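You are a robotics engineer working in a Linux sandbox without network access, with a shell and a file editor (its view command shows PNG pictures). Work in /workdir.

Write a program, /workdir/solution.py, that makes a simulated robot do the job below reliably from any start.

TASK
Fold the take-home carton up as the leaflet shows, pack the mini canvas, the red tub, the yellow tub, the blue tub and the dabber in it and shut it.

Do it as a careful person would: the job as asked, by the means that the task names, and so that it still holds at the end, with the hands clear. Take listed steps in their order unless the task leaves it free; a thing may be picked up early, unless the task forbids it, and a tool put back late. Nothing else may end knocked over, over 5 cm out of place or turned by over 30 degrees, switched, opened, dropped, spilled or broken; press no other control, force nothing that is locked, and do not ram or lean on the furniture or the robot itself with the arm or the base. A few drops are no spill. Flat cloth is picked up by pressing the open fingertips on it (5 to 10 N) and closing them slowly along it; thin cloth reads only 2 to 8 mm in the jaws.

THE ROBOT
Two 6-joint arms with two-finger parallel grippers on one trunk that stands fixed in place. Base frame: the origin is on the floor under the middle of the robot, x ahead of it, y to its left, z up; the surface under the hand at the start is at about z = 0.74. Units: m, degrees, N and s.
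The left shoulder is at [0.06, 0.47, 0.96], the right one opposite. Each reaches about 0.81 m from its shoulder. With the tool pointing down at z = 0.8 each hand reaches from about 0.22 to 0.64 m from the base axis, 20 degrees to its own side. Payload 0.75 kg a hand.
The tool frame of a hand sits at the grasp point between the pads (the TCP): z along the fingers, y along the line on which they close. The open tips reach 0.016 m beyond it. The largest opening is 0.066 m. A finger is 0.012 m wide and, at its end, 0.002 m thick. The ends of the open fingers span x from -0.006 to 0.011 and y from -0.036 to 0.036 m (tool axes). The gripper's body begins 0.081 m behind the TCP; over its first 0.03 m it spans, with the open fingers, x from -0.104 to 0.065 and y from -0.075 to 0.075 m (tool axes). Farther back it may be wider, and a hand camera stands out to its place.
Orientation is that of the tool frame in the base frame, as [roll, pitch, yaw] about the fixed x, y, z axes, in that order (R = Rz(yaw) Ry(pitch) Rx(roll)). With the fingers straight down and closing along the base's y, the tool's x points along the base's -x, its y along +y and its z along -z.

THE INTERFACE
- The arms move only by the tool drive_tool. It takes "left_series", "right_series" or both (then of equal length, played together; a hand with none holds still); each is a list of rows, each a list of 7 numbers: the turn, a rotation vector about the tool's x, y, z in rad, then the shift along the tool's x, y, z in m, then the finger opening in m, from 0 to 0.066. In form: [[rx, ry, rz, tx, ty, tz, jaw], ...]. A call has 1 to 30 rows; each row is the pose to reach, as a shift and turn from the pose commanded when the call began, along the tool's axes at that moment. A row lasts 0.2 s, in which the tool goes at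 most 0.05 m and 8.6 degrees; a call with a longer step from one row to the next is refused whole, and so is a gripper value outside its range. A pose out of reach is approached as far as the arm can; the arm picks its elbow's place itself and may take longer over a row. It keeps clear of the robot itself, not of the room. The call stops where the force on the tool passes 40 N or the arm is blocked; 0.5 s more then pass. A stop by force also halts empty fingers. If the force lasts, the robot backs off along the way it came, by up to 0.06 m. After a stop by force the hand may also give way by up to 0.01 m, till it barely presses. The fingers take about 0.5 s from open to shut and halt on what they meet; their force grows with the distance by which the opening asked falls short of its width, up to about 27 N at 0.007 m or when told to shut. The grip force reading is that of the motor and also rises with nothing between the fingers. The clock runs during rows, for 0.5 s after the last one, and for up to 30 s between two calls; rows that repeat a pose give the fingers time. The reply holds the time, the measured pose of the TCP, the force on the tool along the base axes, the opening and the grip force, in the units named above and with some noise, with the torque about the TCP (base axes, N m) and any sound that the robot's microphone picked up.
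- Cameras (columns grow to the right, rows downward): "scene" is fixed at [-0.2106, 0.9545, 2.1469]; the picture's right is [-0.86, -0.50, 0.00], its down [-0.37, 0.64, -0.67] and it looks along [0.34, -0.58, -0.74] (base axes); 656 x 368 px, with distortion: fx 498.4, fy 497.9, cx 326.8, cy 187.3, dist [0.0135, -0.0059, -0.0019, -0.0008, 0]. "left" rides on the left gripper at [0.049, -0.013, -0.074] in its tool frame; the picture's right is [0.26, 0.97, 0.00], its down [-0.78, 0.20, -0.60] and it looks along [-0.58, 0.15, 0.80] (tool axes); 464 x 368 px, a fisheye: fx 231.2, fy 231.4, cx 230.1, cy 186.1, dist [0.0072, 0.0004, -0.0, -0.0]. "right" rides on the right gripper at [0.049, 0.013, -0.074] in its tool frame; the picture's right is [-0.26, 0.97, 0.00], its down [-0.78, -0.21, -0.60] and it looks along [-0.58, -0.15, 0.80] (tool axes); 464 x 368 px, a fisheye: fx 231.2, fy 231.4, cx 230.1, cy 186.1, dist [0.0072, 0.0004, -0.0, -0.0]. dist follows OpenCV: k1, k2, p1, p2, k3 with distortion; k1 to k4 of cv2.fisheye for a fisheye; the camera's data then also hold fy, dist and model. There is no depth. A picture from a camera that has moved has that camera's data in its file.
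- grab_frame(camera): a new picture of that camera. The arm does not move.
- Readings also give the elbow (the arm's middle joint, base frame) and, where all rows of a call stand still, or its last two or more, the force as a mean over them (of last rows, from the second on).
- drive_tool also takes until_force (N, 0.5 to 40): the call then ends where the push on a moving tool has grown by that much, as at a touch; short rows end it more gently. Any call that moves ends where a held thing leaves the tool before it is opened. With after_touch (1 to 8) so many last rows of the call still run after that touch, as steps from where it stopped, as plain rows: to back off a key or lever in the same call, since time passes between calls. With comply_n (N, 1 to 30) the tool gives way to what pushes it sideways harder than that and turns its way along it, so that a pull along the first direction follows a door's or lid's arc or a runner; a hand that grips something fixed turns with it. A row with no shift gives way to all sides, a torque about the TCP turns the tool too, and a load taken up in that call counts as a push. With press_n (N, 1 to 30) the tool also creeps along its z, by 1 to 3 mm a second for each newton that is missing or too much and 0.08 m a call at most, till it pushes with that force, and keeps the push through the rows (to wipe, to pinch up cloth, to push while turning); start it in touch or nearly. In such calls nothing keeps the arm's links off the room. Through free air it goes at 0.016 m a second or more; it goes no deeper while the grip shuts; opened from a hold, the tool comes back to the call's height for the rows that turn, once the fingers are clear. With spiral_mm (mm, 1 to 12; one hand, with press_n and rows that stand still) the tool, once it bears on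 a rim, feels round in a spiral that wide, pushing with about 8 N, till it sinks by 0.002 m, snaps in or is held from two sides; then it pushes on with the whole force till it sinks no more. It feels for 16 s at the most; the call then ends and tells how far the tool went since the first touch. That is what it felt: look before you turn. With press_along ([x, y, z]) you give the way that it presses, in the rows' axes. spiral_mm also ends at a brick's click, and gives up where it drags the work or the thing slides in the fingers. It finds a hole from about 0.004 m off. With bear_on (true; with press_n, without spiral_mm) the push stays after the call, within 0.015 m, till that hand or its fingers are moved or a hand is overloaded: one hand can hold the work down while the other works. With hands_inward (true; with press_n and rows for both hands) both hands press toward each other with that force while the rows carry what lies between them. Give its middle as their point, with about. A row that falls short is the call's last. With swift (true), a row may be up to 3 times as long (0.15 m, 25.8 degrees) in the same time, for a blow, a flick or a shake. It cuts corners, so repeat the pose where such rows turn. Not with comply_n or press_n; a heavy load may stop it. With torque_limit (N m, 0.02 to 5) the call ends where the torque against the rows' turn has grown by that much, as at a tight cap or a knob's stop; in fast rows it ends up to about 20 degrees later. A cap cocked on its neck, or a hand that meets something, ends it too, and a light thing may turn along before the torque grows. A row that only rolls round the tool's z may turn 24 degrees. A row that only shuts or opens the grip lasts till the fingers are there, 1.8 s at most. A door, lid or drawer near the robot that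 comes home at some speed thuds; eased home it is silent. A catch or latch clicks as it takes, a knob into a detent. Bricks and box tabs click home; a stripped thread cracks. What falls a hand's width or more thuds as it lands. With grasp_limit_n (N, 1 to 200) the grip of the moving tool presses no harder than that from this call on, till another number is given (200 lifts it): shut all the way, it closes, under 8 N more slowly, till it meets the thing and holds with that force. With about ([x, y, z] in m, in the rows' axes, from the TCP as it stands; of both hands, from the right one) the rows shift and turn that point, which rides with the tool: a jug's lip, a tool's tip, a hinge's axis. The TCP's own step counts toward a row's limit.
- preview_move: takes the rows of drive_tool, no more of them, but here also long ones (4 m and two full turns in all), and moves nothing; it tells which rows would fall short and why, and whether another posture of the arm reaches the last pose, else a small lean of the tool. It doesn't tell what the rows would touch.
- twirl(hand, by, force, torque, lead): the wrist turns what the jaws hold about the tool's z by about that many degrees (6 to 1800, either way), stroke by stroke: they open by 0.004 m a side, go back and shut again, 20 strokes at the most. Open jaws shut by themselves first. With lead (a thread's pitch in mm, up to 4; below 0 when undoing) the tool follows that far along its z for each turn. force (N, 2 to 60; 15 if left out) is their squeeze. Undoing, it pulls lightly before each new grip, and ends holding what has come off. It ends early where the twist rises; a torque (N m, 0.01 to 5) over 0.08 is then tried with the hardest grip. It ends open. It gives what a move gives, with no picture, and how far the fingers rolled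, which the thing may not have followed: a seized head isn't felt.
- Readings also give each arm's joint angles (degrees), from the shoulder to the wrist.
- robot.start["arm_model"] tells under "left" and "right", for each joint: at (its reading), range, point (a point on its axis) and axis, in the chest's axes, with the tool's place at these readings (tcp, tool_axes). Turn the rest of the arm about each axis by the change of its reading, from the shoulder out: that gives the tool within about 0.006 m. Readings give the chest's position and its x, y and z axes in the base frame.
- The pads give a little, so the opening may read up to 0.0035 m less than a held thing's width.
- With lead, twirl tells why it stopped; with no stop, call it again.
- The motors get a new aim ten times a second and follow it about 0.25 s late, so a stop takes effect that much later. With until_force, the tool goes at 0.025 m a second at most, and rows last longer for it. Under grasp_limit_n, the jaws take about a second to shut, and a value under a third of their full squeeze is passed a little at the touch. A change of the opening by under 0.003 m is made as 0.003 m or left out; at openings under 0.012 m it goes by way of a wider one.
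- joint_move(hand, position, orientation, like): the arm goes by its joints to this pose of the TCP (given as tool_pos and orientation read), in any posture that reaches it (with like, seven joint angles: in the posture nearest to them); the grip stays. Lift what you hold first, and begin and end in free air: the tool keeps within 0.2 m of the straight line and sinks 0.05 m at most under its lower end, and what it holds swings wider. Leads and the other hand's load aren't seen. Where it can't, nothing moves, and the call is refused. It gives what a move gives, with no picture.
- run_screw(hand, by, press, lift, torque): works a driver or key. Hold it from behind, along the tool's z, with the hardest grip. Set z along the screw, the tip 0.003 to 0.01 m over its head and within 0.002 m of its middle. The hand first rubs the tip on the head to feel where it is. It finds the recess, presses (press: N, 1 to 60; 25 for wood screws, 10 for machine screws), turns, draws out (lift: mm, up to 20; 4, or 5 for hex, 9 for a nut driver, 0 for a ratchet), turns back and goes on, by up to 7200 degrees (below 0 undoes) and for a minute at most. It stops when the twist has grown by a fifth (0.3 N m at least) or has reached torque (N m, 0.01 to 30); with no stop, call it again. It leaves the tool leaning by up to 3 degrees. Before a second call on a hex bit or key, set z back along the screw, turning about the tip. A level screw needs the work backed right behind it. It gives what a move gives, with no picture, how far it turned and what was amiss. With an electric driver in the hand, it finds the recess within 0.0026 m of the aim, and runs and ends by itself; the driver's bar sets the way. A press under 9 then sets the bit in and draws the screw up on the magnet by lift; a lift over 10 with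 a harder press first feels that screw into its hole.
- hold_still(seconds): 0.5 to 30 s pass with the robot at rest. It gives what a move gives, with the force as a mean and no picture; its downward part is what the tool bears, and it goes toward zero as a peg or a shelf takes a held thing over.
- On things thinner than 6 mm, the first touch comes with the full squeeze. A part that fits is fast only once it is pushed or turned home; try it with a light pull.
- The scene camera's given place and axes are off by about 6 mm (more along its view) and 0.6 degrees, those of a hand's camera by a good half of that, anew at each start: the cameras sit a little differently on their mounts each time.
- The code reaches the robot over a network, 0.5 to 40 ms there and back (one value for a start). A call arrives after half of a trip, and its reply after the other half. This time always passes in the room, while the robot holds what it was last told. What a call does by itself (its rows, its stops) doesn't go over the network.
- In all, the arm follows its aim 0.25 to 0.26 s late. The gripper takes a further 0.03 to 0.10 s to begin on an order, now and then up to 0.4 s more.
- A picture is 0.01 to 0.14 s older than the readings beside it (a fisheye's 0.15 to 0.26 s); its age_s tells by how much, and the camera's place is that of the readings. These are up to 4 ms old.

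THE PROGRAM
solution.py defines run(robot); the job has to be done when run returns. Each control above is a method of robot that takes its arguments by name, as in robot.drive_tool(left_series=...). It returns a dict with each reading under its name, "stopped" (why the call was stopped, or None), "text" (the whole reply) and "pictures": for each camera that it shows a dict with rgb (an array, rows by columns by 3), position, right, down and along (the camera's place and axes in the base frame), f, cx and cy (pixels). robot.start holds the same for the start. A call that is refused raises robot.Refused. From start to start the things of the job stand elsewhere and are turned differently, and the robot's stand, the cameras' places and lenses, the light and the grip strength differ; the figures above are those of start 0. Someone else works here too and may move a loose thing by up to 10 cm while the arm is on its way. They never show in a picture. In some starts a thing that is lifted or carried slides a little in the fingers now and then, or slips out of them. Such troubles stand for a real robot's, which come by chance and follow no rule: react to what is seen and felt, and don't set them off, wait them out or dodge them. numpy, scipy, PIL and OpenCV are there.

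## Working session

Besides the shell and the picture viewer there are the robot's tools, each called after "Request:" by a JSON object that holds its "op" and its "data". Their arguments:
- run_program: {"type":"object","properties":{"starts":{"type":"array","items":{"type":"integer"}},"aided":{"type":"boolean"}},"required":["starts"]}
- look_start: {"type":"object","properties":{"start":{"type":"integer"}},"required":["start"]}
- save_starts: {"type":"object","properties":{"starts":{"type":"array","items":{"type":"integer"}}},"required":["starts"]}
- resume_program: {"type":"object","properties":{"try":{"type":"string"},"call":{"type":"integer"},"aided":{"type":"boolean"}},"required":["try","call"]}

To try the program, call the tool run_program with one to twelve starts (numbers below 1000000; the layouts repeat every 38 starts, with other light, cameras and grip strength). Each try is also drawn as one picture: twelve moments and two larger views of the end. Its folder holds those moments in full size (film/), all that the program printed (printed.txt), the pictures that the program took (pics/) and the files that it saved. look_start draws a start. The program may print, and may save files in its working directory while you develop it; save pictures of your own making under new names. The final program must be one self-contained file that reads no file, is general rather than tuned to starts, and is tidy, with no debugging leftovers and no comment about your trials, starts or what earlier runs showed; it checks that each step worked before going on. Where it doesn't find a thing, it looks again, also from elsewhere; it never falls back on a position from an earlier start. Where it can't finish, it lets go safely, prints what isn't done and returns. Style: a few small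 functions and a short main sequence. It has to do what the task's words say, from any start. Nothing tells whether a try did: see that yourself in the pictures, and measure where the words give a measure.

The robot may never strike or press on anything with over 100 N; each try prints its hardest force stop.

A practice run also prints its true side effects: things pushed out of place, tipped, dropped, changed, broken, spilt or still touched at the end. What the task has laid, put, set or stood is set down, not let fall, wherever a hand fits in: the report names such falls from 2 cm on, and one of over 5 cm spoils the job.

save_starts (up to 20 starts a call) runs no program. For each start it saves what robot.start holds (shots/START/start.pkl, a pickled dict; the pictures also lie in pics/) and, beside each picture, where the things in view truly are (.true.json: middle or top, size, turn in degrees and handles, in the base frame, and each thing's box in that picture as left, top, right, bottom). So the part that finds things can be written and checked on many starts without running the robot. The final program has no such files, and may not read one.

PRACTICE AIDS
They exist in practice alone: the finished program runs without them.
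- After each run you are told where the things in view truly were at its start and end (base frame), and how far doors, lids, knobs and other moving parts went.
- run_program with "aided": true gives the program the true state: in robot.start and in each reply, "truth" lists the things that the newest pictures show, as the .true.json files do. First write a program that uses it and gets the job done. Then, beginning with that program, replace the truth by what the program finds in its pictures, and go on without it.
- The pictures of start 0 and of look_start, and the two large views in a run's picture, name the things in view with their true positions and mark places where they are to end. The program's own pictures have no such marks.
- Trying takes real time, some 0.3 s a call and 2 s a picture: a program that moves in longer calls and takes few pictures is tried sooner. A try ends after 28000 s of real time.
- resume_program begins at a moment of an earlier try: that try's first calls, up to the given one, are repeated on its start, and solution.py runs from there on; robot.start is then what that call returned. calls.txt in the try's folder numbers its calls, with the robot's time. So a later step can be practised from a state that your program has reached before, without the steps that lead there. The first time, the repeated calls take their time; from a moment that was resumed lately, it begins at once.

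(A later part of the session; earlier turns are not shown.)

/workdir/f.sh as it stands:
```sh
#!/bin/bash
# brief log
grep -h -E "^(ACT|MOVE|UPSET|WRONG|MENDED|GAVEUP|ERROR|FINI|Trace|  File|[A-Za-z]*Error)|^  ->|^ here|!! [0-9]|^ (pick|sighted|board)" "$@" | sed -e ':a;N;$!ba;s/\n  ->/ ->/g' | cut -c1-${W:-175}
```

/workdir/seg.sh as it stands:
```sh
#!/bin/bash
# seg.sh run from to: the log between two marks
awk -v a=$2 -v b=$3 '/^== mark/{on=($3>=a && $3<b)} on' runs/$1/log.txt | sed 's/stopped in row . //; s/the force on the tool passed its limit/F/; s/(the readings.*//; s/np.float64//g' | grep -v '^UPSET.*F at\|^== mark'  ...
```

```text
start 10: the program ran to its end; ended at 103 s after 96 calls; force stops 0; side effects: none; picture: runs/039_start10/film.png
truly, at the start (base frame, m): take-home carton middle [0.393, -0.104, 0.741], turned 13.0 degrees; mini canvas middle [0.592, -0.386, 0.754], turned -63.0 degrees; take-home carton inside top [0.392, -0.102, 0.743], turned 13.0 degrees; red tub middle [0.482, 0.366, 0.756], turned -94.0 degrees; yellow tub middle [0.553, 0.362, 0.756], turned -54.0 degrees; blue tub middle [0.625, 0.357, 0.756], turned -14.0 degrees; dabber middle [0.488, -0.434, 0.754], turned 27.0 degrees; take-home carton lid flap middle [0.312, 0.234, 0.741], turned to 0.0 degrees (shut 90.0, open 0.0); take-home carton lid middle [0.338, 0.126, 0.741], turned to -0.0 degrees (shut 90.0, open 0.0); take-home carton right lid wing middle [0.44, 0.154, 0.741], turned to 0.0 degrees (shut 90.0, open 0.0); take-home carton left side middle [0.28, -0.131, 0.741], turned to 0.0 degrees (shut 90.0, open 0.0); take-home carton left lid wing middle [0.234, 0.104, 0.741], turned to 0.0 degrees (shut 90.0, open 0.0); take-home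 carton left front ear middle [0.309, -0.25, 0.741], turned to -0.0 degrees (shut 90.0, open 0.0); take-home carton back wall middle [0.364, 0.014, 0.741], turned to -0.0 degrees (shut 90.0, open 0.0); take-home carton right back ear middle [0.477, 0.04, 0.741], turned to 0.0 degrees (shut 90.0, open 0.0); take-home carton front wall middle [0.421, -0.221, 0.741], turned to -0.0 degrees (shut 90.0, open 0.0)
truly, at the end (base frame, m): take-home carton middle [0.404, -0.132, 0.742], turned 1.0 degrees; mini canvas middle [0.592, -0.386, 0.754], turned -63.0 degrees; take-home carton inside top [0.404, -0.13, 0.743], turned 1.0 degrees; red tub middle [0.482, 0.366, 0.756], turned -94.0 degrees; yellow tub middle [0.553, 0.362, 0.756], turned -54.0 degrees; blue tub middle [0.625, 0.357, 0.756], turned -14.0 degrees; dabber middle [0.488, -0.434, 0.754], turned 27.0 degrees; take-home carton left front ear middle [0.292, -0.257, 0.742], turned to 0.1 degrees (shut 90.0, open 0.0); take-home carton inner wall middle [0.409, -0.307, 0.742], turned to 0.0 degrees (shut 90.0, open 0.0); take-home carton wall top middle [0.408, -0.28, 0.741], turned to 0.0 degrees (shut 90.0, open 0.0); take-home carton front wall middle [0.407, -0.252, 0.742], turned to -0.0 degrees (shut 90.0, open 0.0); take-home carton lid flap middle [0.396, 0.215, 0.742], turned to 0.1 degrees (shut 90.0, open 0.0); take-home carton left side middle [0.289, -0.134, 0.742], turned to 0.0 degrees (shut 90.0, open 0.0); take-home carton left lid wing middle [0.299, 0.105, 0.756], turned to 48.3 degrees (shut 90.0, open 0.0); take-home carton right front ear middle [0.523, -0.251, 0.742], turned to -0.0 degrees (shut 90.0, open 0.0); canvas board middle [0.539, -0.414, 0.749], turned -63.0 degrees
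truly, parts that move: take-home carton lid flap turns from 90 (shut) to 0 (open) degrees: 0 at the start, 0 to 0.1 on the way, 0.1 at the end; take-home carton lid turns from 90 (shut) to 0 (open) degrees: -0 at the start, -0 to 0.1 on the way, 0 at the end; take-home carton right lid wing turns from 90 (shut) to 0 (open) degrees: 0 at the start, 0 to 89.8 on the way, 47.4 at the end; take-home carton left side turns from 90 (shut) to 0 (open) degrees: 0 at the start, 0 to 0 on the way, 0 at the end; take-home carton left lid wing turns from 90 (shut) to 0 (open) degrees: 0 at the start, 0 to 91.5 on the way, 48.3 at the end; take-home carton left front ear turns from 90 (shut) to 0 (open) degrees: -0 at the start, -0 to 0.1 on the way, 0.1 at the end; take-home carton back wall turns from 90 (shut) to 0 (open) degrees: -0 at the start, -0.1 to -0 on the way, -0 at the end; take-home carton right back ear turns from 90 (shut) to 0 (open) degrees: 0 at the start, 0 to 0 on the way, 0 at the end

start 11: the program ran to its end; ended at 131 s after 118 calls; force stops 0; side effects: none; picture: runs/039_start11/film.png
truly, at the start (base frame, m): take-home carton middle [0.391, -0.121, 0.741], turned 0.0 degrees; mini canvas middle [0.353, -0.409, 0.754], turned 57.0 degrees; take-home carton inside top [0.391, -0.119, 0.743], turned 0.0 degrees; red tub middle [0.39, 0.338, 0.756], turned -98.0 degrees; yellow tub middle [0.461, 0.328, 0.756], turned -58.0 degrees; blue tub middle [0.533, 0.318, 0.756], turned -18.0 degrees; dabber middle [0.446, -0.477, 0.754], turned 147.0 degrees; take-home carton left lid wing middle [0.284, 0.118, 0.741], turned to 0.0 degrees (shut 90.0, open 0.0); take-home carton lid middle [0.39, 0.115, 0.741], turned to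 0.0 degrees (shut 90.0, open 0.0); take-home carton lid flap middle [0.389, 0.226, 0.741], turned to 0.0 degrees (shut 90.0, open 0.0); take-home carton left back ear middle [0.275, -0.001, 0.741], turned to 0.0 degrees (shut 90.0, open 0.0); take-home carton back wall middle [0.39, 0.0, 0.741], turned to -0.0 degrees (shut 90.0, open 0.0); take-home carton right lid wing middle [0.495, 0.119, 0.741], turned to 0.0 degrees (shut 90.0, open 0.0); take-home carton left side middle [0.276, -0.122, 0.741], turned to 0.0 degrees (shut 90.0, open 0.0); take-home carton left front ear middle [0.277, -0.244, 0.741], turned to -0.0 degrees (shut 90.0, open 0.0); take-home carton front wall middle [0.392, -0.242, 0.741], turned to -0.0 degrees (shut 90.0, open 0.0)
truly, at the end (base frame, m): take-home carton middle [0.397, -0.118, 0.742], turned 0.0 degrees; mini canvas middle [0.353, -0.409, 0.754], turned 57.0 degrees; take-home carton inside top [0.397, -0.116, 0.743], turned 0.0 degrees; red tub middle [0.39, 0.338, 0.756], turned -98.0 degrees; yellow tub middle [0.461, 0.328, 0.756], turned -58.0 degrees; blue tub middle [0.533, 0.318, 0.756], turned -18.0 degrees; dabber middle [0.446, -0.477, 0.754], turned 147.0 degrees; take-home carton lid flap middle [0.398, 0.223, 0.756], turned to 49.3 degrees (shut 90.0, open 0.0); take-home carton back wall middle [0.397, 0.003, 0.742], turned to -0.0 degrees (shut 90.0, open 0.0); take-home carton lid middle [0.398, 0.119, 0.741], turned to 0.0 degrees (shut 90.0, open 0.0); take-home carton left lid wing middle [0.292, 0.122, 0.742], turned to 0.1 degrees (shut 90.0, open 0.0); take-home carton left back ear middle [0.282, 0.003, 0.742], turned to 0.0 degrees (shut 90.0, open 0.0); tub board middle [0.47, 0.335, 0.749],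 turned -98.0 degrees; take-home carton right lid wing middle [0.503, 0.122, 0.742], turned to 0.1 degrees (shut 90.0, open 0.0); take-home carton right back ear middle [0.513, 0.002, 0.742], turned to 0.1 degrees (shut 90.0, open 0.0); take-home carton left side middle [0.281, -0.117, 0.742], turned to 0.0 degrees (shut 90.0, open 0.0)
truly, parts that move: take-home carton left lid wing turns from 90 (shut) to 0 (open) degrees: 0 at the start, 0 to 0.1 on the way, 0.1 at the end; take-home carton lid turns from 90 (shut) to 0 (open) degrees: 0 at the start, 0 to 0.1 on the way, 0 at the end; take-home carton lid flap turns from 90 (shut) to 0 (open) degrees: 0 at the start, 0 to 92.6 on the way, 49.3 at the end; take-home carton left back ear turns from 90 (shut) to 0 (open) degrees: 0 at the start, 0 to 0 on the way, 0 at the end; take-home carton back wall turns from 90 (shut) to 0 (open) degrees: -0 at the start, -0.1 to -0 on the way, -0 at the end; take-home carton right lid wing turns from 90 (shut) to 0 (open) degrees: 0 at the start, 0 to 0.1 on the way, 0.1 at the end; take-home carton left side turns from 90 (shut) to 0 (open) degrees: 0 at the start, 0 to 0 on the way, 0 at the end; take-home carton left front ear turns from 90 (shut) to 0 (open) degrees: -0 at the start, -0 to 0.1 on the way, 0.1 at the end

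start 12: the program ran to its end; ended at 130 s after 119 calls; force stops 2, the hardest at 43 N; side effects: none; picture: runs/039_start12/film.png
truly, at the start (base frame, m): take-home carton middle [0.402, -0.095, 0.741], turned 15.0 degrees; mini canvas middle [0.394, -0.395, 0.754], turned 9.0 degrees; take-home carton inside top [0.401, -0.093, 0.743], turned 15.0 degrees; red tub middle [0.346, 0.372, 0.756], turned -106.0 degrees; yellow tub middle [0.415, 0.352, 0.756], turned -66.0 degrees; blue tub middle [0.484, 0.333, 0.756], turned -26.0 degrees; dabber middle [0.407, -0.509, 0.754], turned 99.0 degrees; take-home carton lid middle [0.342, 0.134, 0.741], turned to -0.0 degrees (shut 90.0, open 0.0); take-home carton left lid wing middle [0.239, 0.11, 0.741], turned to 0.0 degrees (shut 90.0, open 0.0); take-home carton back wall middle [0.371, 0.022, 0.741], turned to -0.0 degrees (shut 90.0, open 0.0); take-home carton lid flap middle [0.314, 0.241, 0.741], turned to 0.0 degrees (shut 90.0, open 0.0); take-home carton right lid wing middle [0.444, 0.163, 0.741], turned to 0.0 degrees (shut 90.0, open 0.0); take-home carton left back ear middle [0.26, -0.008, 0.741], turned to 0.0 degrees (shut 90.0, open 0.0); take-home carton right back ear middle [0.483, 0.05, 0.741], turned to 0.0 degrees (shut 90.0, open 0.0); take-home carton left side middle [0.29, -0.124, 0.741], turned to 0.0 degrees (shut 90.0, open 0.0); take-home carton left front ear middle [0.321, -0.243, 0.741], turned to -0.0 degrees (shut 90.0, open 0.0)
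truly, at the end (base frame, m): take-home carton middle [0.373, -0.112, 0.742], turned 8.0 degrees; mini canvas middle [0.394, -0.398, 0.754], turned 9.0 degrees; take-home carton inside top [0.373, -0.11, 0.743], turned 8.0 degrees; red tub middle [0.346, 0.372, 0.756], turned -106.0 degrees; yellow tub middle [0.415, 0.352, 0.756], turned -66.0 degrees; blue tub middle [0.484, 0.333, 0.756], turned -26.0 degrees; dabber middle [0.406, -0.512, 0.754], turned 99.0 degrees; take-home carton left front ear middle [0.275, -0.249, 0.742], turned to 0.1 degrees (shut 90.0, open 0.0); take-home carton lid flap middle [0.325, 0.232, 0.742], turned to 0.0 degrees (shut 90.0, open 0.0); take-home carton left side middle [0.258, -0.128, 0.742], turned to 0.1 degrees (shut 90.0, open 0.0); take-home carton lid middle [0.34, 0.122, 0.742], turned to 0.3 degrees (shut 90.0, open 0.0); take-home carton left lid wing middle [0.235, 0.111, 0.741], turned to -0.6 degrees (shut 90.0, open 0.0); take-home carton front wall middle [0.389, -0.231, 0.742], turned to 0.1 degrees (shut 90.0, open 0.0); take-home carton wall top middle [0.393, -0.259, 0.742], turned to 0.0 degrees (shut 90.0, open 0.0); take-home carton inner wall middle [0.397, -0.285, 0.742], turned to 0.1 degrees (shut 90.0, open 0.0); take-home carton right lid wing middle [0.445, 0.14, 0.742], turned to 0.0 degrees (shut 90.0, open 0.0)
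truly, parts that move: take-home carton lid turns from 90 (shut) to 0 (open) degrees: -0 at the start, -0 to 0.3 on the way, 0.3 at the end; take-home carton left lid wing turns from 90 (shut) to 0 (open) degrees: 0 at the start, -0.6 to 0 on the way, -0.6 at the end; take-home carton back wall turns from 90 (shut) to 0 (open) degrees: -0 at the start, -0.4 to -0 on the way, -0.4 at the end; take-home carton lid flap turns from 90 (shut) to 0 (open) degrees: 0 at the start, 0 to 0 on the way, 0 at the end; take-home carton right lid wing turns from 90 (shut) to 0 (open) degrees: 0 at the start, 0 to 0 on the way, 0 at the end; take-home carton left back ear turns from 90 (shut) to 0 (open) degrees: 0 at the start, -2.1 to 0.3 on the way, -0.5 at the end; take-home carton right back ear turns from 90 (shut) to 0 (open) degrees: 0 at the start, 0 to 0.5 on the way, 0.5 at the end; take-home carton left side turns from 90 (shut) to 0 (open) degrees: 0 at the start, 0 to 0.1 on the way, 0.1 at the end
```

```bash
cd /workdir; for n in 1 2 3 4 5 6 7 8 10 11 12; do echo "=== $n"; W=150 ./f.sh runs/039_start$n/log.txt | grep -v '^ board\|^ here'; done
```

```text
=== 1
ACT sideL start_flap 8.3 -> 26 t=23 [ 0.442 -0.073] 16 sideL=15(15)
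ACT sideL scoop 5.7 -> 47 t=47 [ 0.445 -0.076] 15 sideL=48(49)
ACT sideL lay 9.3 -> 63 t=69 [ 0.447 -0.079] 15 sideL=80(79)
MOVE carry [ 0.37  -0.115] 10 -> 73 t=82 [ 0.372 -0.11 ] 11
ACT sideR start_flap 6.9 -> 94 t=105 [ 0.372 -0.117] 10
ACT sideR start_flap 7.9 -> 113 t=126 [ 0.37  -0.119] 8
=== 2
MOVE slide [ 0.365 -0.13 ] -10 -> 18 t=16 [ 0.379 -0.125] -7
ACT wingL start_flap 2.0 -> 39 t=38 [ 0.379 -0.121] -6 wingL=16(14)
ACT wingL scoop 3.1 -> 59 t=58 [ 0.379 -0.117] -5 wingL=49(48)
ACT wingR start_flap 7.4 -> 78 t=78 [ 0.382 -0.114] -4 wingR=14(14)
ACT wingR scoop 9.3 -> 99 t=99 [ 0.384 -0.111] -5 wingR=51(50)
FINISHED
=== 3
ACT front start_flap 6.3 -> 26 t=23 [ 0.478 -0.108] -6
ACT front start_flap 6.2 -> 46 t=44 [ 0.482 -0.11 ] -6 front=12(11) top=5(10)
ACT front scoop 5.9 -> 67 t=66 [ 0.483 -0.114] -6 front=45(44) inner=5(1)
ACT front crease_lip 3.0
WRONG 80 {'top': -25} -> 80 t=91 [ 0.485 -0.115] -7 front=34(14) top=57(57)
ACT flap start_flap 4.6 -> 100 t=112 [ 0.489 -0.11 ] -7 flap=16(15)
ACT flap scoop 4.1 -> 119 t=131 [ 0.492 -0.107] -7 flap=58(56)
=== 4
ACT sideR start_flap 7.6 -> 26 t=24 [ 0.395 -0.146] -16
ACT sideR start_flap 6.4 -> 46 t=46 [ 0.393 -0.149] -17
ACT sideR start_flap 5.4 -> 66 t=68 [ 0.396 -0.154] -17 sideR=10(11)
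ACT sideR scoop 2.6 -> 87 t=92 [ 0.397 -0.156] -17 sideR=50(50)
ACT sideR lay 9.7 -> 106 t=117 [ 0.399 -0.156] -17 sideR=80(79)
MOVE carry [ 0.39  -0.115] 0 -> 116 t=133 [ 0.394 -0.112] 0
=== 5
MOVE slide [ 0.36  -0.075] 40
UPSET 18 the carton does not look as expected -> 25 t=27 [ 0.43 -0.08] 18
ACT sideL start_flap 7.7 -> 45 t=48 [ 0.439 -0.085] 18 sideL=10(11)
ACT sideL scoop 6.9 -> 66 t=70 [ 0.464 -0.083] 21
ACT sideL scoop 4.1 -> 86 t=93 [ 0.474 -0.086] 21 sideL=45(46)
ACT sideL lay 12.3
MENDED fearL -8 -1 -0.5 -> 103 t=112 [ 0.477 -0.089] 21 sideL=79(79)
MOVE carry [ 0.36  -0.095] 30 -> 113 t=130 [ 0.365 -0.093] 30
=== 6
MOVE slide [ 0.345 -0.05 ] -30
UPSET 18 the carton does not look as expected -> 25 t=23 [ 0.424 -0.066] -21
MOVE slide [ 0.345 -0.09 ] -30 -> 37 t=38 [ 0.362 -0.09 ] -25
ACT wingL start_flap -1.4 -> 57 t=59 [ 0.36  -0.083] -22
MOVE slide [ 0.345 -0.15 ] -10 -> 69 t=72 [ 0.34  -0.147] -8
ACT wingL start_flap 4.0 -> 88 t=92 [ 0.342 -0.138] -9 wingL=15(14)
ACT wingL scoop 3.5 -> 106 t=110 [ 0.351 -0.138] -10 wingL=22(21)
ACT wingL scoop 6.4 -> 126 t=134 [ 0.353 -0.132] -10 wingL=45(45)
=== 7
ACT front start_flap 12.0 -> 24 t=23 [ 0.468 -0.058] 28 front=6(0) top=1(13)
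ACT front scoop 12.3 -> 44 t=44 [ 0.471 -0.061] 28 front=51(42) top=2(15)
ACT front crease_lip 1.2 -> 58 t=71 [ 0.471 -0.059] 27 front=31(14) top=36(52)
ACT front roll_front 10.6
   !! 74 stopped in row 3 (right hand): the arm was blocked (hand on something outside); 
UPSET 74 stopped in row 3 (right hand): the arm was blocked (hand on something outside); the commanded pose is now the measured one
WRONG 81 {'inner': 20} -> 81 t=96 [ 0.473 -0.063] 26 front=21(nan) top=32(nan)
ACT front crease_lip 8.1
WRONG 94 {'top': -26} -> 94 t=120 [ 0.472 -0.06 ] 26 front=31(12) top=77(77) inner=9(5)
ACT flap start_flap 11.6 -> 112 t=139 [ 0.472 -0.056] 25 flap=16(16)
=== 8
ACT sideR start_flap 5.9 -> 25 t=23 [ 0.375 -0.062] -6
ACT sideR start_flap 7.4 -> 43 t=43 [ 0.373 -0.066] -7
ACT sideR start_flap 8.4 -> 62 t=62 [ 0.37  -0.071] -9
ACT sideR start_flap 10.7 -> 83 t=83 [ 0.367 -0.078] -11
ACT sideR start_flap 8.7 -> 101 t=104 [ 0.362 -0.082] -13 sideR=11(10)
ACT sideR scoop 5.0 -> 120 t=128 [ 0.367 -0.085] -14 sideR=51(50)
=== 10
MOVE slide [ 0.385 -0.15 ] 0 -> 18 t=17 [ 0.392 -0.145] -1
ACT wingL start_flap 4.3 -> 36 t=36 [ 0.395 -0.141] -1 wingL=16(14)
ACT wingL scoop 3.9 -> 55 t=58 [ 0.396 -0.137] -1 wingL=49(48)
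ACT wingR start_flap 6.4 -> 74 t=79 [ 0.4   -0.132] 1 wingR=8(7)
ACT wingR scoop 9.7 -> 94 t=100 [ 0.402 -0.13 ] 1 wingR=50(47)
FINISHED
=== 11
ACT front start_flap 11.5 -> 26 t=22 [ 0.391 -0.12 ] 1
ACT front start_flap 11.1 -> 45 t=42 [ 0.392 -0.122] 1 front=13(10) top=4(11)
ACT front scoop 11.1 -> 65 t=64 [ 0.392 -0.123] 1 front=47(45)
ACT front crease_lip 2.9
WRONG 79 {'top': -23} -> 79 t=89 [ 0.391 -0.123] 0 front=31(15) top=56(56) inner=5(1)
ACT flap start_flap 12.9 -> 99 t=110 [ 0.394 -0.116] 0 flap=23(22)
ACT flap scoop 11.5 -> 118 t=130 [ 0.398 -0.114] 0 flap=51(49)
=== 12
MOVE slide [ 0.37  -0.115] 10 -> 18 t=16 [ 0.376 -0.111] 10
ACT sideR start_flap 6.4 -> 38 t=36 [ 0.372 -0.119] 8
ACT sideR start_flap 9.3 -> 56 t=55 [ 0.365 -0.126] 6
ACT sideR start_flap 8.6 -> 75 t=75 [ 0.363 -0.133] 5
MOVE slide [ 0.37  -0.115] 10
   !! 81 stopped in row 3 (right hand): the force on the tool passed its limit at 43 N ; 
UPSET 81 stopped in row 3 (right hand): the force on the tool passed its limit at 43 N (the readings are from after the stop); the commanded pose is n
ACT sideR start_flap 8.9 -> 105 t=111 [ 0.358 -0.14 ] 3 sideR=5(6)
MOVE slide [ 0.39  -0.115] 10
UPSET 112 stopped in row 6 (right hand): the force on the tool passed its limit at 40 N (the readings are from after the stop); the commanded pose is 
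```

```bash
cd /workdir; grep -A9 "ACT front crease_lip" runs/039_start11/log.txt | cut -c1-200;  grep -A9 "ACT front crease_lip" runs/039_start7/log.txt | cut -c1-200; W=190 ./seg.sh 039_start8 0 104; W=190 ./seg.sh 039_start11 0 40
```

```text
ACT front crease_lip 2.9
 stances front r along 0 lean -8 tilt 26 side -1 score 2.9;
 see 67 r 0.89 0.89x273 
 #72 grip | r [-6 -127  34] e[-1 1 -1] F[-1 -0 4] gap 2.9/14 | front=46 top=15 inner=1 | [0.393, -0.125, 0.742] 0.0 0
 #73 down | r [-6 -141  9] e[-1 1 0] F[3 -1 8] gap 6.1/16 | front=8 top=41 inner=5 | [0.393, -0.124, 0.742] 0.0 0
 #74 bend | r [-5 -143  6] e[-0 -1 -1] F[-6 -6 9] gap 3.5/14 | front=0 top=98 inner=12 | [0.394, -0.124, 0.742] 0.0 0
 see 79 lr 0.70 0.82x57 0.70x225 front+16 top-23 inner+4
WRONG 79 {'top': -23}
  -> 79 t=89 [ 0.391 -0.123] 0 front=31(15) top=56(56) inner=5(1)
== mark 79 flap
ACT front crease_lip 1.2
 stances front r along 0 lean 0 tilt 26 side -1 score 1.2;
 see 46 r 0.86 0.86x219 front+9 top-13
 #51 grip | r [-3 -124  33] e[-3 1 -5] F[-7 0 2] gap 2.7/16 | front=45 top=17 inner=4 | [0.466, -0.057, 0.741] 29.0 0
 #52 down | r [ 0 -139  7] e[0 3 -1] F[-8 1 8] gap 6.0/16 | front=8 top=39 inner=6 | [0.469, -0.056, 0.742] 29.0 0
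 #53 bend | r [-1 -142  6] e[-1 1 -1] F[-14 -3  8] gap 4.1/13 | front=1 top=93 inner=16 | [0.472, -0.057, 0.742] 28.0 0
 see 58 lr 0.80 0.89x59 0.80x214 front+17 top-16 inner-4
  -> 58 t=71 [ 0.471 -0.059] 27 front=31(14) top=36(52)
== mark 58 front
ACT front roll_front 10.6
--
ACT front crease_lip 8.1
 stances front r along 0 lean 0 tilt 26 side -1 score 8.1;
 see 83 r 0.94 0.94x174 front+7 top-15 inner+5
 #87 grip | r [-1 -140  14] e[-1 -1 -4] F[1 -0 1] gap 2.6/16 | front=14 top=58 inner=3 | [0.47, -0.058, 0.742] 26.0 0
 #88 down | r [-3 -141  3] e[-3 1 -4] F[3 -0 4] gap 2.6/16 | front=1 top=69 | [0.468, -0.058, 0.742] 26.0 0
 #89 bend | r [-3 -142  5] e[-3 1 -2] F[-14 -3  9] gap 3.2/16 | top=99 inner=13 | [0.469, -0.059, 0.742] 26.0 0
 see 94 lr 0.75 0.89x57 0.75x196 front+20 top-26 inner+4
WRONG 94 {'top': -26}
  -> 94 t=120 [ 0.472 -0.06 ] 26 front=31(12) top=77(77) inner=9(5)
== mark 94 flap
ACT sideR start_flap 5.9
 stances sideR r along -15 lean 16 tilt -7 side 1 score 5.9; sideR l along -15 lean -30 tilt 0 side -1 score 13.1;
 see 9 rl 0.85 0.91x156 0.85x344 
 see 13 r 0.92 0.92x154 
 see 16 r 0.91 0.91x127 
 #19 edge | r [108 -8  6] e[-2 3 1] F[17 3 -2] gap 64.5/8 | hold 29 | | [0.379, -0.057, 0.741] -4.0 0
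 #20 up | r [48 3 19] e[-47 14 -21] F[9 9 -4] gap 62.0/0 | hold 23 | | [0.377, -0.06, 0.741] -6.0 0
 see 25 lr 0.89 0.87x249 0.89x461 
  -> 25 t=23 [ 0.375 -0.062] -6
ACT sideR start_flap 7.4
 stances sideR r along -15 lean 8 tilt -7 side 1 score 7.4; sideR l along -15 lean -42 tilt 0 side 1 score 11.5;
 see 28 rl 0.90 0.93x148 0.90x348 
 see 31 r 0.92 0.92x149 
 see 34 r 0.89 0.89x128 
 #37 edge | r [108 -11  5] e[-1 -0 1] F[25 11 -1] gap 64.5/8 | hold 23 | | [0.379, -0.062, 0.741] -6.0 0
 #38 up | r [48 4 19] e[-48 15 -19] F[9 12 -4] gap 62.0/0 | hold 19 | | [0.376, -0.064, 0.741] -7.0 0
 see 43 lr 0.88 0.83x211 0.88x388 
  -> 43 t=43 [ 0.373 -0.066] -7
ACT sideR start_flap 8.4
 stances sideR r along -15 lean 0 tilt -7 side 1 score 8.4; sideR l along -15 lean -42 tilt 0 side 1 score 13.5;
 see 46 rl 0.90 0.92x143 0.90x338 
 see 51 r 0.92 0.92x144 
 see 54 r 0.89 0.89x126 
 #56 edge | r [108 -14  4] e[-1 1 1] F[21 11 1] gap 64.0/6 | hold 30 | | [0.378, -0.067, 0.741] -7.0 0
 #57 up | r [50 0 20] e[-46 16 -18] F[10 13 -4] gap 62.0/0 | hold 30 | | [0.374, -0.07, 0.741] -9.0 0
 see 62 lr 0.88 0.84x211 0.88x369 
  -> 62 t=62 [ 0.37  -0.071] -9
ACT sideR start_flap 10.7
 stances sideR r along -15 lean 0 tilt -7 side 1 score 10.8; sideR l along 0 lean -30 tilt 0 side 1 score 10.7;
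 see 65 rl 0.86 0.92x145 0.86x295 
 see 71 r 0.91 0.91x145 
 see 74 r 0.90 0.90x128 
 #77 edge | r [107 -15  4] e[-2 -0 1] F[21 9 -1] gap 64.3/7 | hold 29 | | [0.374, -0.073, 0.741] -9.0 0
 #78 up | r [49 -2 23] e[-47 14 -15] F[9 12 -5] gap 62.0/0 | hold 27 | | [0.371, -0.076, 0.741] -11.0 0
 see 83 lr 0.84 0.77x185 0.84x343 
  -> 83 t=83 [ 0.367 -0.078] -11
ACT sideR start_flap 8.7
 stances sideR r along -15 lean 0 tilt -7 side -1 score 9.1; sideR l along 0 lean -15 tilt 15 side 1 score 8.7;
 see 86 rl 0.87 0.94x138 0.87x280 
 see 89 r 0.94 0.94x138 
 see 92 r 0.91 0.91x125 
 #95 edge | r [107 -13  4] e[-2 2 1] F[23 12 -3] gap 64.3/8 | hold 32 | | [0.371, -0.077, 0.741] -11.0 0
 #96 up | r [94 -21 32] e[-3 -6 -6] F[19 8 -2] gap 63.8/6 | hold 28 | sideR=34 | [0.366, -0.079, 0.741] -13.0 0
 see 101 lr 0.88 0.79x165 0.88x315 
  -> 101 t=104 [ 0.362 -0.082] -13 sideR=11(10)
ACT sideR scoop 5.0
 stances sideR r along -15 lean 8 tilt -7 side 1 score 10.8; sideR l along -15 lean -42 tilt 0 side -1 score 7.9;
 see 104 rl 0.87 0.93x144 0.87x353 
 see 107 r 0.92 0.92x141 
 #110 edge | r [106 -11 11] e[-1 -1 1] F[17 10 -3] gap 63.5/5 | hold 23 | sideR=17 | [0.367, -0.082, 0.741] -13.0 0
 #111 scoop | r [99 -13 27] e[1 -3 -0] F[15 9 -4] gap 63.5/4 | hold 22 | sideR=38 | [0.367, -0.083, 0.741] -13.0 0
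 #112 scoop | r [90 -13 36] e[2 -3 -0] F[13 7 -3] gap 63.0/3 | hold 24 | sideR=54 | [0.367, -0.083, 0.741] -13.0 0
 #113 scoop | r [68 -12 42] e[2 -2 2] F[11 6 0] gap 62.8/3 | hold 18 | sideR=83 | [0.367, -0.083, 0.741] -13.0 0
 #114 scoop | r [61 -11 41] e[4 -1 1] F[11 6 1] gap 62.8/2 | hold 16 | sideR=93 | [0.367, -0.083, 0.741] -13.0 0
 see 120 lr 0.85 0.82x281 0.85x455 
  -> 120 t=128 [ 0.367 -0.085] -14 sideR=51(50)
ACT front start_flap 11.5
 stances front r along 0 lean 0 tilt -7 side -1 score 14.6; front l along -20 lean 0 tilt 30 side -1 score 11.5;
 see 9 rl 0.83 0.80x107 0.83x269 
 see 14 r 0.79 0.79x110 
 see 17 r 0.78 0.78x93 
 #20 edge | r [ 3 -164  4] e[4 0 1] F[-1 -13  6] gap 64.0/6 | hold 26 | | [0.392, -0.123, 0.741] 0.0 0
 #21 up | r [-8 -121  73] e[-8 17 -1] F[-1 -2 -5] gap 62.1/0 | hold 28 | | [0.392, -0.123, 0.741] 0.0 0
 see 26 lr 0.86 0.87x189 0.86x338 
  -> 26 t=22 [ 0.391 -0.12 ] 1
ACT front start_flap 11.1
 stances front r along 0 lean 0 tilt -7 side -1 score 14.8; front l along -20 lean 30 tilt 15 side -1 score 11.1;
 see 29 rl 0.86 0.81x112 0.86x249 
 see 33 r 0.80 0.80x114 
 see 36 r 0.79 0.79x93 
 #39 edge | r [ 1 -164  4] e[1 1 0] F[-10 -18 11] gap 64.0/7 | hold 26 | | [0.392, -0.124, 0.741] 0.0 0
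 #40 up | r [-2 -128  73] e[-2 10 0] F[1 -5 -4] gap 62.4/2 | hold 32 | front=28 top=27 inner=13 | [0.392, -0.124, 0.741] 0.0 0
 see 45 lr 0.82 0.71x145 0.82x276 top-7
  -> 45 t=42 [ 0.392 -0.122] 1 front=13(10) top=4(11)
```

```bash
cd /workdir; wc -l src/*.py; cat src/01_geo.py src/02_kin.py src/03_model.py
```

```text
   65 src/01_geo.py
   64 src/02_kin.py
   92 src/03_model.py
   92 src/04_view.py
  135 src/05_track.py
   92 src/06_find.py
  252 src/07_rig.py
  148 src/08_plan.py
  432 src/09_fold.py
  139 src/10_pack.py
  212 src/11_job.py
 1723 total
"""Folds the take-home carton, packs the art things in it and shuts it.

The hand cameras keep track of the carton's place, its crease angles and the arms' own errors. Each fold is made by one
hand while the other holds the carton down, and is looked at afterwards and repeated if need be. Folded card springs
back, so every flap is taken well past the angle at which it is to stay.

Poses are 4 x 4 matrices in metres; angles are in degrees; places on the carton are in millimetres.
"""
import collections
import itertools
import re
import time

import cv2
import numpy as np
from scipy.spatial import ConvexHull
from scipy.spatial.transform import Rotation

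HANDS = ('left', 'right')
X, Y, Z = np.eye(3)
OUTWARD = {'left': Y, 'right': -Y}
STILL = np.zeros(3)
TABLE_Z = 0.74


class Upset(Exception):
    """A move did not go as planned."""


class GaveUp(Exception):
    """The job can't be finished."""


# ---------------------------------------------------------------- Geometry

def sind(angle): return np.sin(np.radians(angle))
def cosd(angle): return np.cos(np.radians(angle))
def way(angle): return np.exp(1j * np.radians(angle))
def norm(v): return np.linalg.norm(v, axis=-1)
def unit(v): return np.asarray(v, float) / (np.linalg.norm(v) + 1e-12)
def rot(axis, angle): return cv2.Rodrigues(unit(axis) * np.radians(angle))[0]
def inv(T): return pose(T[:3, :3].T, -T[:3, :3].T @ T[:3, 3])
def apply(T, points): return np.asarray(points) @ T[:3, :3].T + T[:3, 3]
def yaw_of(T): return np.degrees(np.arctan2(T[1, 0], T[0, 0]))
def on_table(x, y, yaw): return pose(rot(Z, yaw), [x, y, TABLE_Z])
def shifted(T, shift): return pose(T[:3, :3], T[:3, 3] + shift)
def raised(T, mm): return shifted(T, Z * mm / 1000)
def turn_between(A, B): return Rotation.from_matrix(B[:3, :3] @ A[:3, :3].T).as_rotvec()
def turned(T, turn, shift): return pose(cv2.Rodrigues(turn)[0] @ T[:3, :3], T[:3, 3] + shift)
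def between(A, B, t): return turned(A, turn_between(A, B) * t, (B - A)[:3, 3] * t)
def steps(start, end, size): return np.linspace(start, end, int(abs(end - start) / size) + 2)
def other(hand): return HANDS[hand == 'left']


def pose(R, place):
    T = np.eye(4)
    T[:3, :3], T[:3, 3] = R, place
    return T


def downward(closing):
    """The tool's axes with the fingers straight down, closing along a level direction."""
    return np.column_stack([np.cross(Z, closing), closing, -Z])


# ---------------------------------------------------------------- The arms' build

SHOULDER = {'left': np.array([0.06, 0.47, 0.96]), 'right': np.array([0.06, -0.47, 0.96])}
UPPER, KINK, FORE, HAND = np.hypot(0.3, 0.06), np.degrees(np.arctan(0.2)), 0.3, 0.1997
TOOL = np.array([[0, 0, 1], [0, 1, 0], [-1, 0, 0.]])
SENSE = {'left': np.array([-1, 1, 1, -1, 1, -1]), 'right': np.ones(6)}
JOINT_RANGE = np.array([[-174, -103, 22, -174, -104, -174], [174, 69, 177, 174, 125, 174]])
OPEN = 0.066
TIP = np.array([0.0037, 0, 0.016])
FINGER = np.array([(-1.2, 0, 16), (8.6, 0, 16), (8.6, 2.2, 16), (21, 18, -28), (28, 27, -50), (19, 28, -52), (16, 26, -76),
                   (19, 8, -89), (-27, 0, -60)]) / 1000
BULK = np.array([(0, y, -92, 23) for y in (-56, -28, 0, 28, 56)]
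                + [(-76, 0, -120, 33), (-35, 0, -120, 33), (42, -10, -88, 24), (42, 10, -88, 24), (0, 0, -160, 36), (0, 0, -200, 40)]) / 1000


def chain(hand, q):
    """The tool's pose at these joint angles, and each joint's point and axis."""
    waist, shoulder = rot(Z, q[0]), SHOULDER[hand]
    elbow = shoulder + waist @ rot(Y, q[1] + KINK) @ Z * UPPER
    fore = waist @ rot(Y, q[1] + q[2] - 90)
    wrist, rolled = elbow + fore[:, 0] * FORE, fore @ rot(X, q[3])
    last = rolled @ rot(Y, q[4]) @ rot(X, q[5])
    return (pose(last @ TOOL, wrist + last[:, 0] * HAND), np.array([shoulder, shoulder, elbow, wrist, wrist, wrist]),
            np.array([Z, waist[:, 1], waist[:, 1], fore[:, 0], rolled[:, 1], last[:, 0]]))


def to_wrist(hand, T):
    return T[:3, 3] - HAND * T[:3, 2] - SHOULDER[hand]


def solve(hand, T):
    """The joint angles that bring the tool to a pose, or as near as the stretched arm gets."""
    d = to_wrist(hand, T)
    waist = np.degrees(np.arctan2(d[1], d[0]))
    bend = np.degrees(np.arccos(np.clip((d @ d - UPPER ** 2 - FORE ** 2) / (2 * UPPER * FORE), -1, 0.987)))
    lean = np.degrees(np.arctan2(np.hypot(d[0], d[1]), d[2])) - np.angle(UPPER + FORE * way(bend), deg=True)
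    M = (rot(Z, waist) @ rot(Y, lean + bend - 90)).T @ T[:3, :3] @ TOOL.T
    wrist = np.degrees([np.arctan2(M[1, 0], -M[2, 0]), np.arccos(np.clip(M[0, 0], -1, 1)), np.arctan2(M[0, 1], M[0, 2])])
    return np.array([waist, lean - KINK, bend + KINK, *wrist])


def jacobian(hand, q):
    """The tool's turn and shift for each joint's turn, and for a plain shift."""
    T, points, axes = chain(hand, q)
    return np.block([[axes.T, np.zeros((3, 3))], [np.cross(axes, T[:3, 3] - points).T, np.eye(3)]])


def fingertips(T, gap):
    return apply(T, [TIP - Y * gap / 2, TIP + Y * gap / 2])


def balls(hand, T):
    """Centres and radii of spheres that cover a gripper's body and its forearm."""
    elbow, wrist = chain(hand, solve(hand, T))[1][2:4]
    return np.vstack([apply(T, BULK[:, :3]), np.linspace(elbow, wrist, 6)[:-1]]), np.r_[BULK[:, 3], [0.04] * 5]


def comfort(hand, poses):
    """How many degrees the arm has left to its nearest limit on its way through these poses."""
    q = np.unwrap([solve(hand, T) for T in poses], period=360, axis=0).T
    beyond = np.clip(norm([to_wrist(hand, T) for T in poses]) - 0.604, 0, None)
    return np.min([70 - q[1], (q[2] - 25) / 2 - 300 * beyond, (176 - q[2]) / 2, q[4] - 12, 126 - q[4], *(175 - abs(q[[3, 5]])) / 2])


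# ---------------------------------------------------------------- The carton's build
# Its frame lies under the middle of the base, with y toward the lid. L and R are its left and right as seen from the front
# wall; fear and bear are the front and back ears.

CARD = 0.0028
SPAN = dict(side=48.5, front=48.2, top=6.8, inner=44.6, back=48., lid=183.2, wing=40.6, flap=38.7)
SLOTS = [np.array([(k * 33, -92.1), (k * 69.5, -92.1), (k * 69.5, -87.3), (k * 33, -87.3)][::-k]) / 1000 for k in (-1, 1)]


def cut_blank():
    """For each panel its parent, a point on its crease, the crease's axis and its outline on the flat blank."""
    middle = dict(base=(None, 0, 1, [(91.5, -96.5), (91.5, 96.5)]),
                  front=('base', -96.5, -1, [(93.6, -144.7), (93.6, -96.5)]),
                  top=('front', -144.7, -1, [(89.7, -151.5), (90, -144.7)]),
                  inner=('top', -151.5, -1, [(32.5, -196.1), (35, -199), (66, -199), (68.5, -196.1), (86.6, -196.1), (89.7, -151.5)]),
                  back=('base', 96.5, 1, [(92, 96.5), (92, 144.5)]),
                  lid=('back', 144.5, 1, [(86.7, 144.5), (86.7, 327.7)]),
                  flap=('lid', 327.7, 1, [(81.5, 327.7), (69.5, 366.4)]))
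    right = dict(side=('base', (91.5, 0), (0, -1), [(91.5, -93.3), (140, -93.3), (140, 93.3), (91.5, 93.3)]),
                 fear=('side', (0, -93.3), (-1, 0), [(95.3, -152), (128, -152), (138.1, -133), (138.1, -93.3), (95.3, -93.3)]),
                 bear=('side', (0, 93.3), (1, 0), [(95.3, 93.3), (138.1, 93.3), (138.1, 128), (128, 147.1), (95.3, 147.1)]),
                 wing=('lid', (86.7, 0), (0, -1), [(86.7, 149.2), (97, 152.4), (107, 160.6), (117, 173.6), (127.3, 193), (127.3, 304.5), (86.7, 320.2)]))
    panels = {name: (parent, (0, y), (sense, 0), half + [(-u, v) for u, v in half[::-1]]) for name, (parent, y, sense, half) in middle.items()}
    for (end, k), (name, (parent, point, axis, outline)) in itertools.product((('L', -1), ('R', 1)), right.items()):
        panels[name + end] = parent + end * (parent in right), (k * point[0], point[1]), (axis[0], k * axis[1]), [(k * u, v) for u, v in outline][::k]
    return {name: (parent, np.array([*point, 500 * CARD]) / 1000, np.array([*axis, 0.]), np.array(outline) / 1000)
            for name, (parent, point, axis, outline) in panels.items()}


PANELS = cut_blank()
NAMES = list(PANELS)
HINGES = NAMES[1:]


def lineage(name):
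    return [] if name == 'base' else lineage(PANELS[name][0]) + [name]


def fold(angles):
    """Each panel's pose in the carton's frame at these crease angles."""
    frames = {'base': np.eye(4)}
    for name in HINGES:
        parent, point, axis, _ = PANELS[name]
        R = rot(axis, angles.get(name, 0.))
        frames[name] = frames[parent] @ pose(R, point - R @ point)
    return frames


def hull(outline):
    """Outward normals and distances of the lines that bound an outline."""
    planes = ConvexHull(outline).equations
    return planes[:, :2], -planes[:, 2]


def beyond(bounds, points):
    """How far points lie outside a hull, seen from above; below 0 inside it."""
    return (points[..., :2] @ bounds[0].T - bounds[1]).max(-1)


MOVED_BY = np.array([[hinge in lineage(name) for hinge in HINGES] for name in NAMES])
HULLS = [hull(PANELS[name][3]) for name in NAMES]


def border_points():
    """Points along the panels' borders: panel, place, outward normal, and the panel that is creased on there (or -1)."""
    found = []
    for i, name in enumerate(NAMES):
        for outline in [PANELS[name][3]] + SLOTS * (name == 'base'):
            for a, b in zip(outline, np.roll(outline, -1, 0)):
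                out, count = unit([(b - a)[1], -(b - a)[0]]), round(norm(b - a) / 0.005)
                for p in a + np.outer(np.arange(count) + 0.5, b - a) / max(count, 1):
                    joined = [j for j, bounds in enumerate(HULLS) if j != i and beyond(bounds, p + 0.0005 * out) < 0]
                    if not joined or joined[0] > i:
                        found += [(i, (*p, z), (*out, 0), joined[0] if joined else -1) for z in (0, CARD)]
    return [np.array(column) for column in zip(*found)]


EDGE_PANEL, EDGE_POINT, EDGE_OUT, EDGE_CREASE = border_points()


def panel_hits(frames, eye, points):
    """For each panel, where the line of sight to each point meets it (1 is at the point), or inf."""
    hits = np.full((len(NAMES), len(points)), np.inf)
    for i, bounds in enumerate(HULLS):
        start = apply(inv(frames[i]), eye)
        ray = apply(inv(frames[i]), points) - start
        for z in (0.0003, CARD - 0.0003):
            t = (z - start[2]) / np.where(abs(ray[:, 2]) < 1e-9, 1e-9, ray[:, 2])
            hits[i] = np.minimum(hits[i], np.where((beyond(bounds, start + ray * t[:, None]) < -0.0003) & (t > 0), t, np.inf))
    return hits
```

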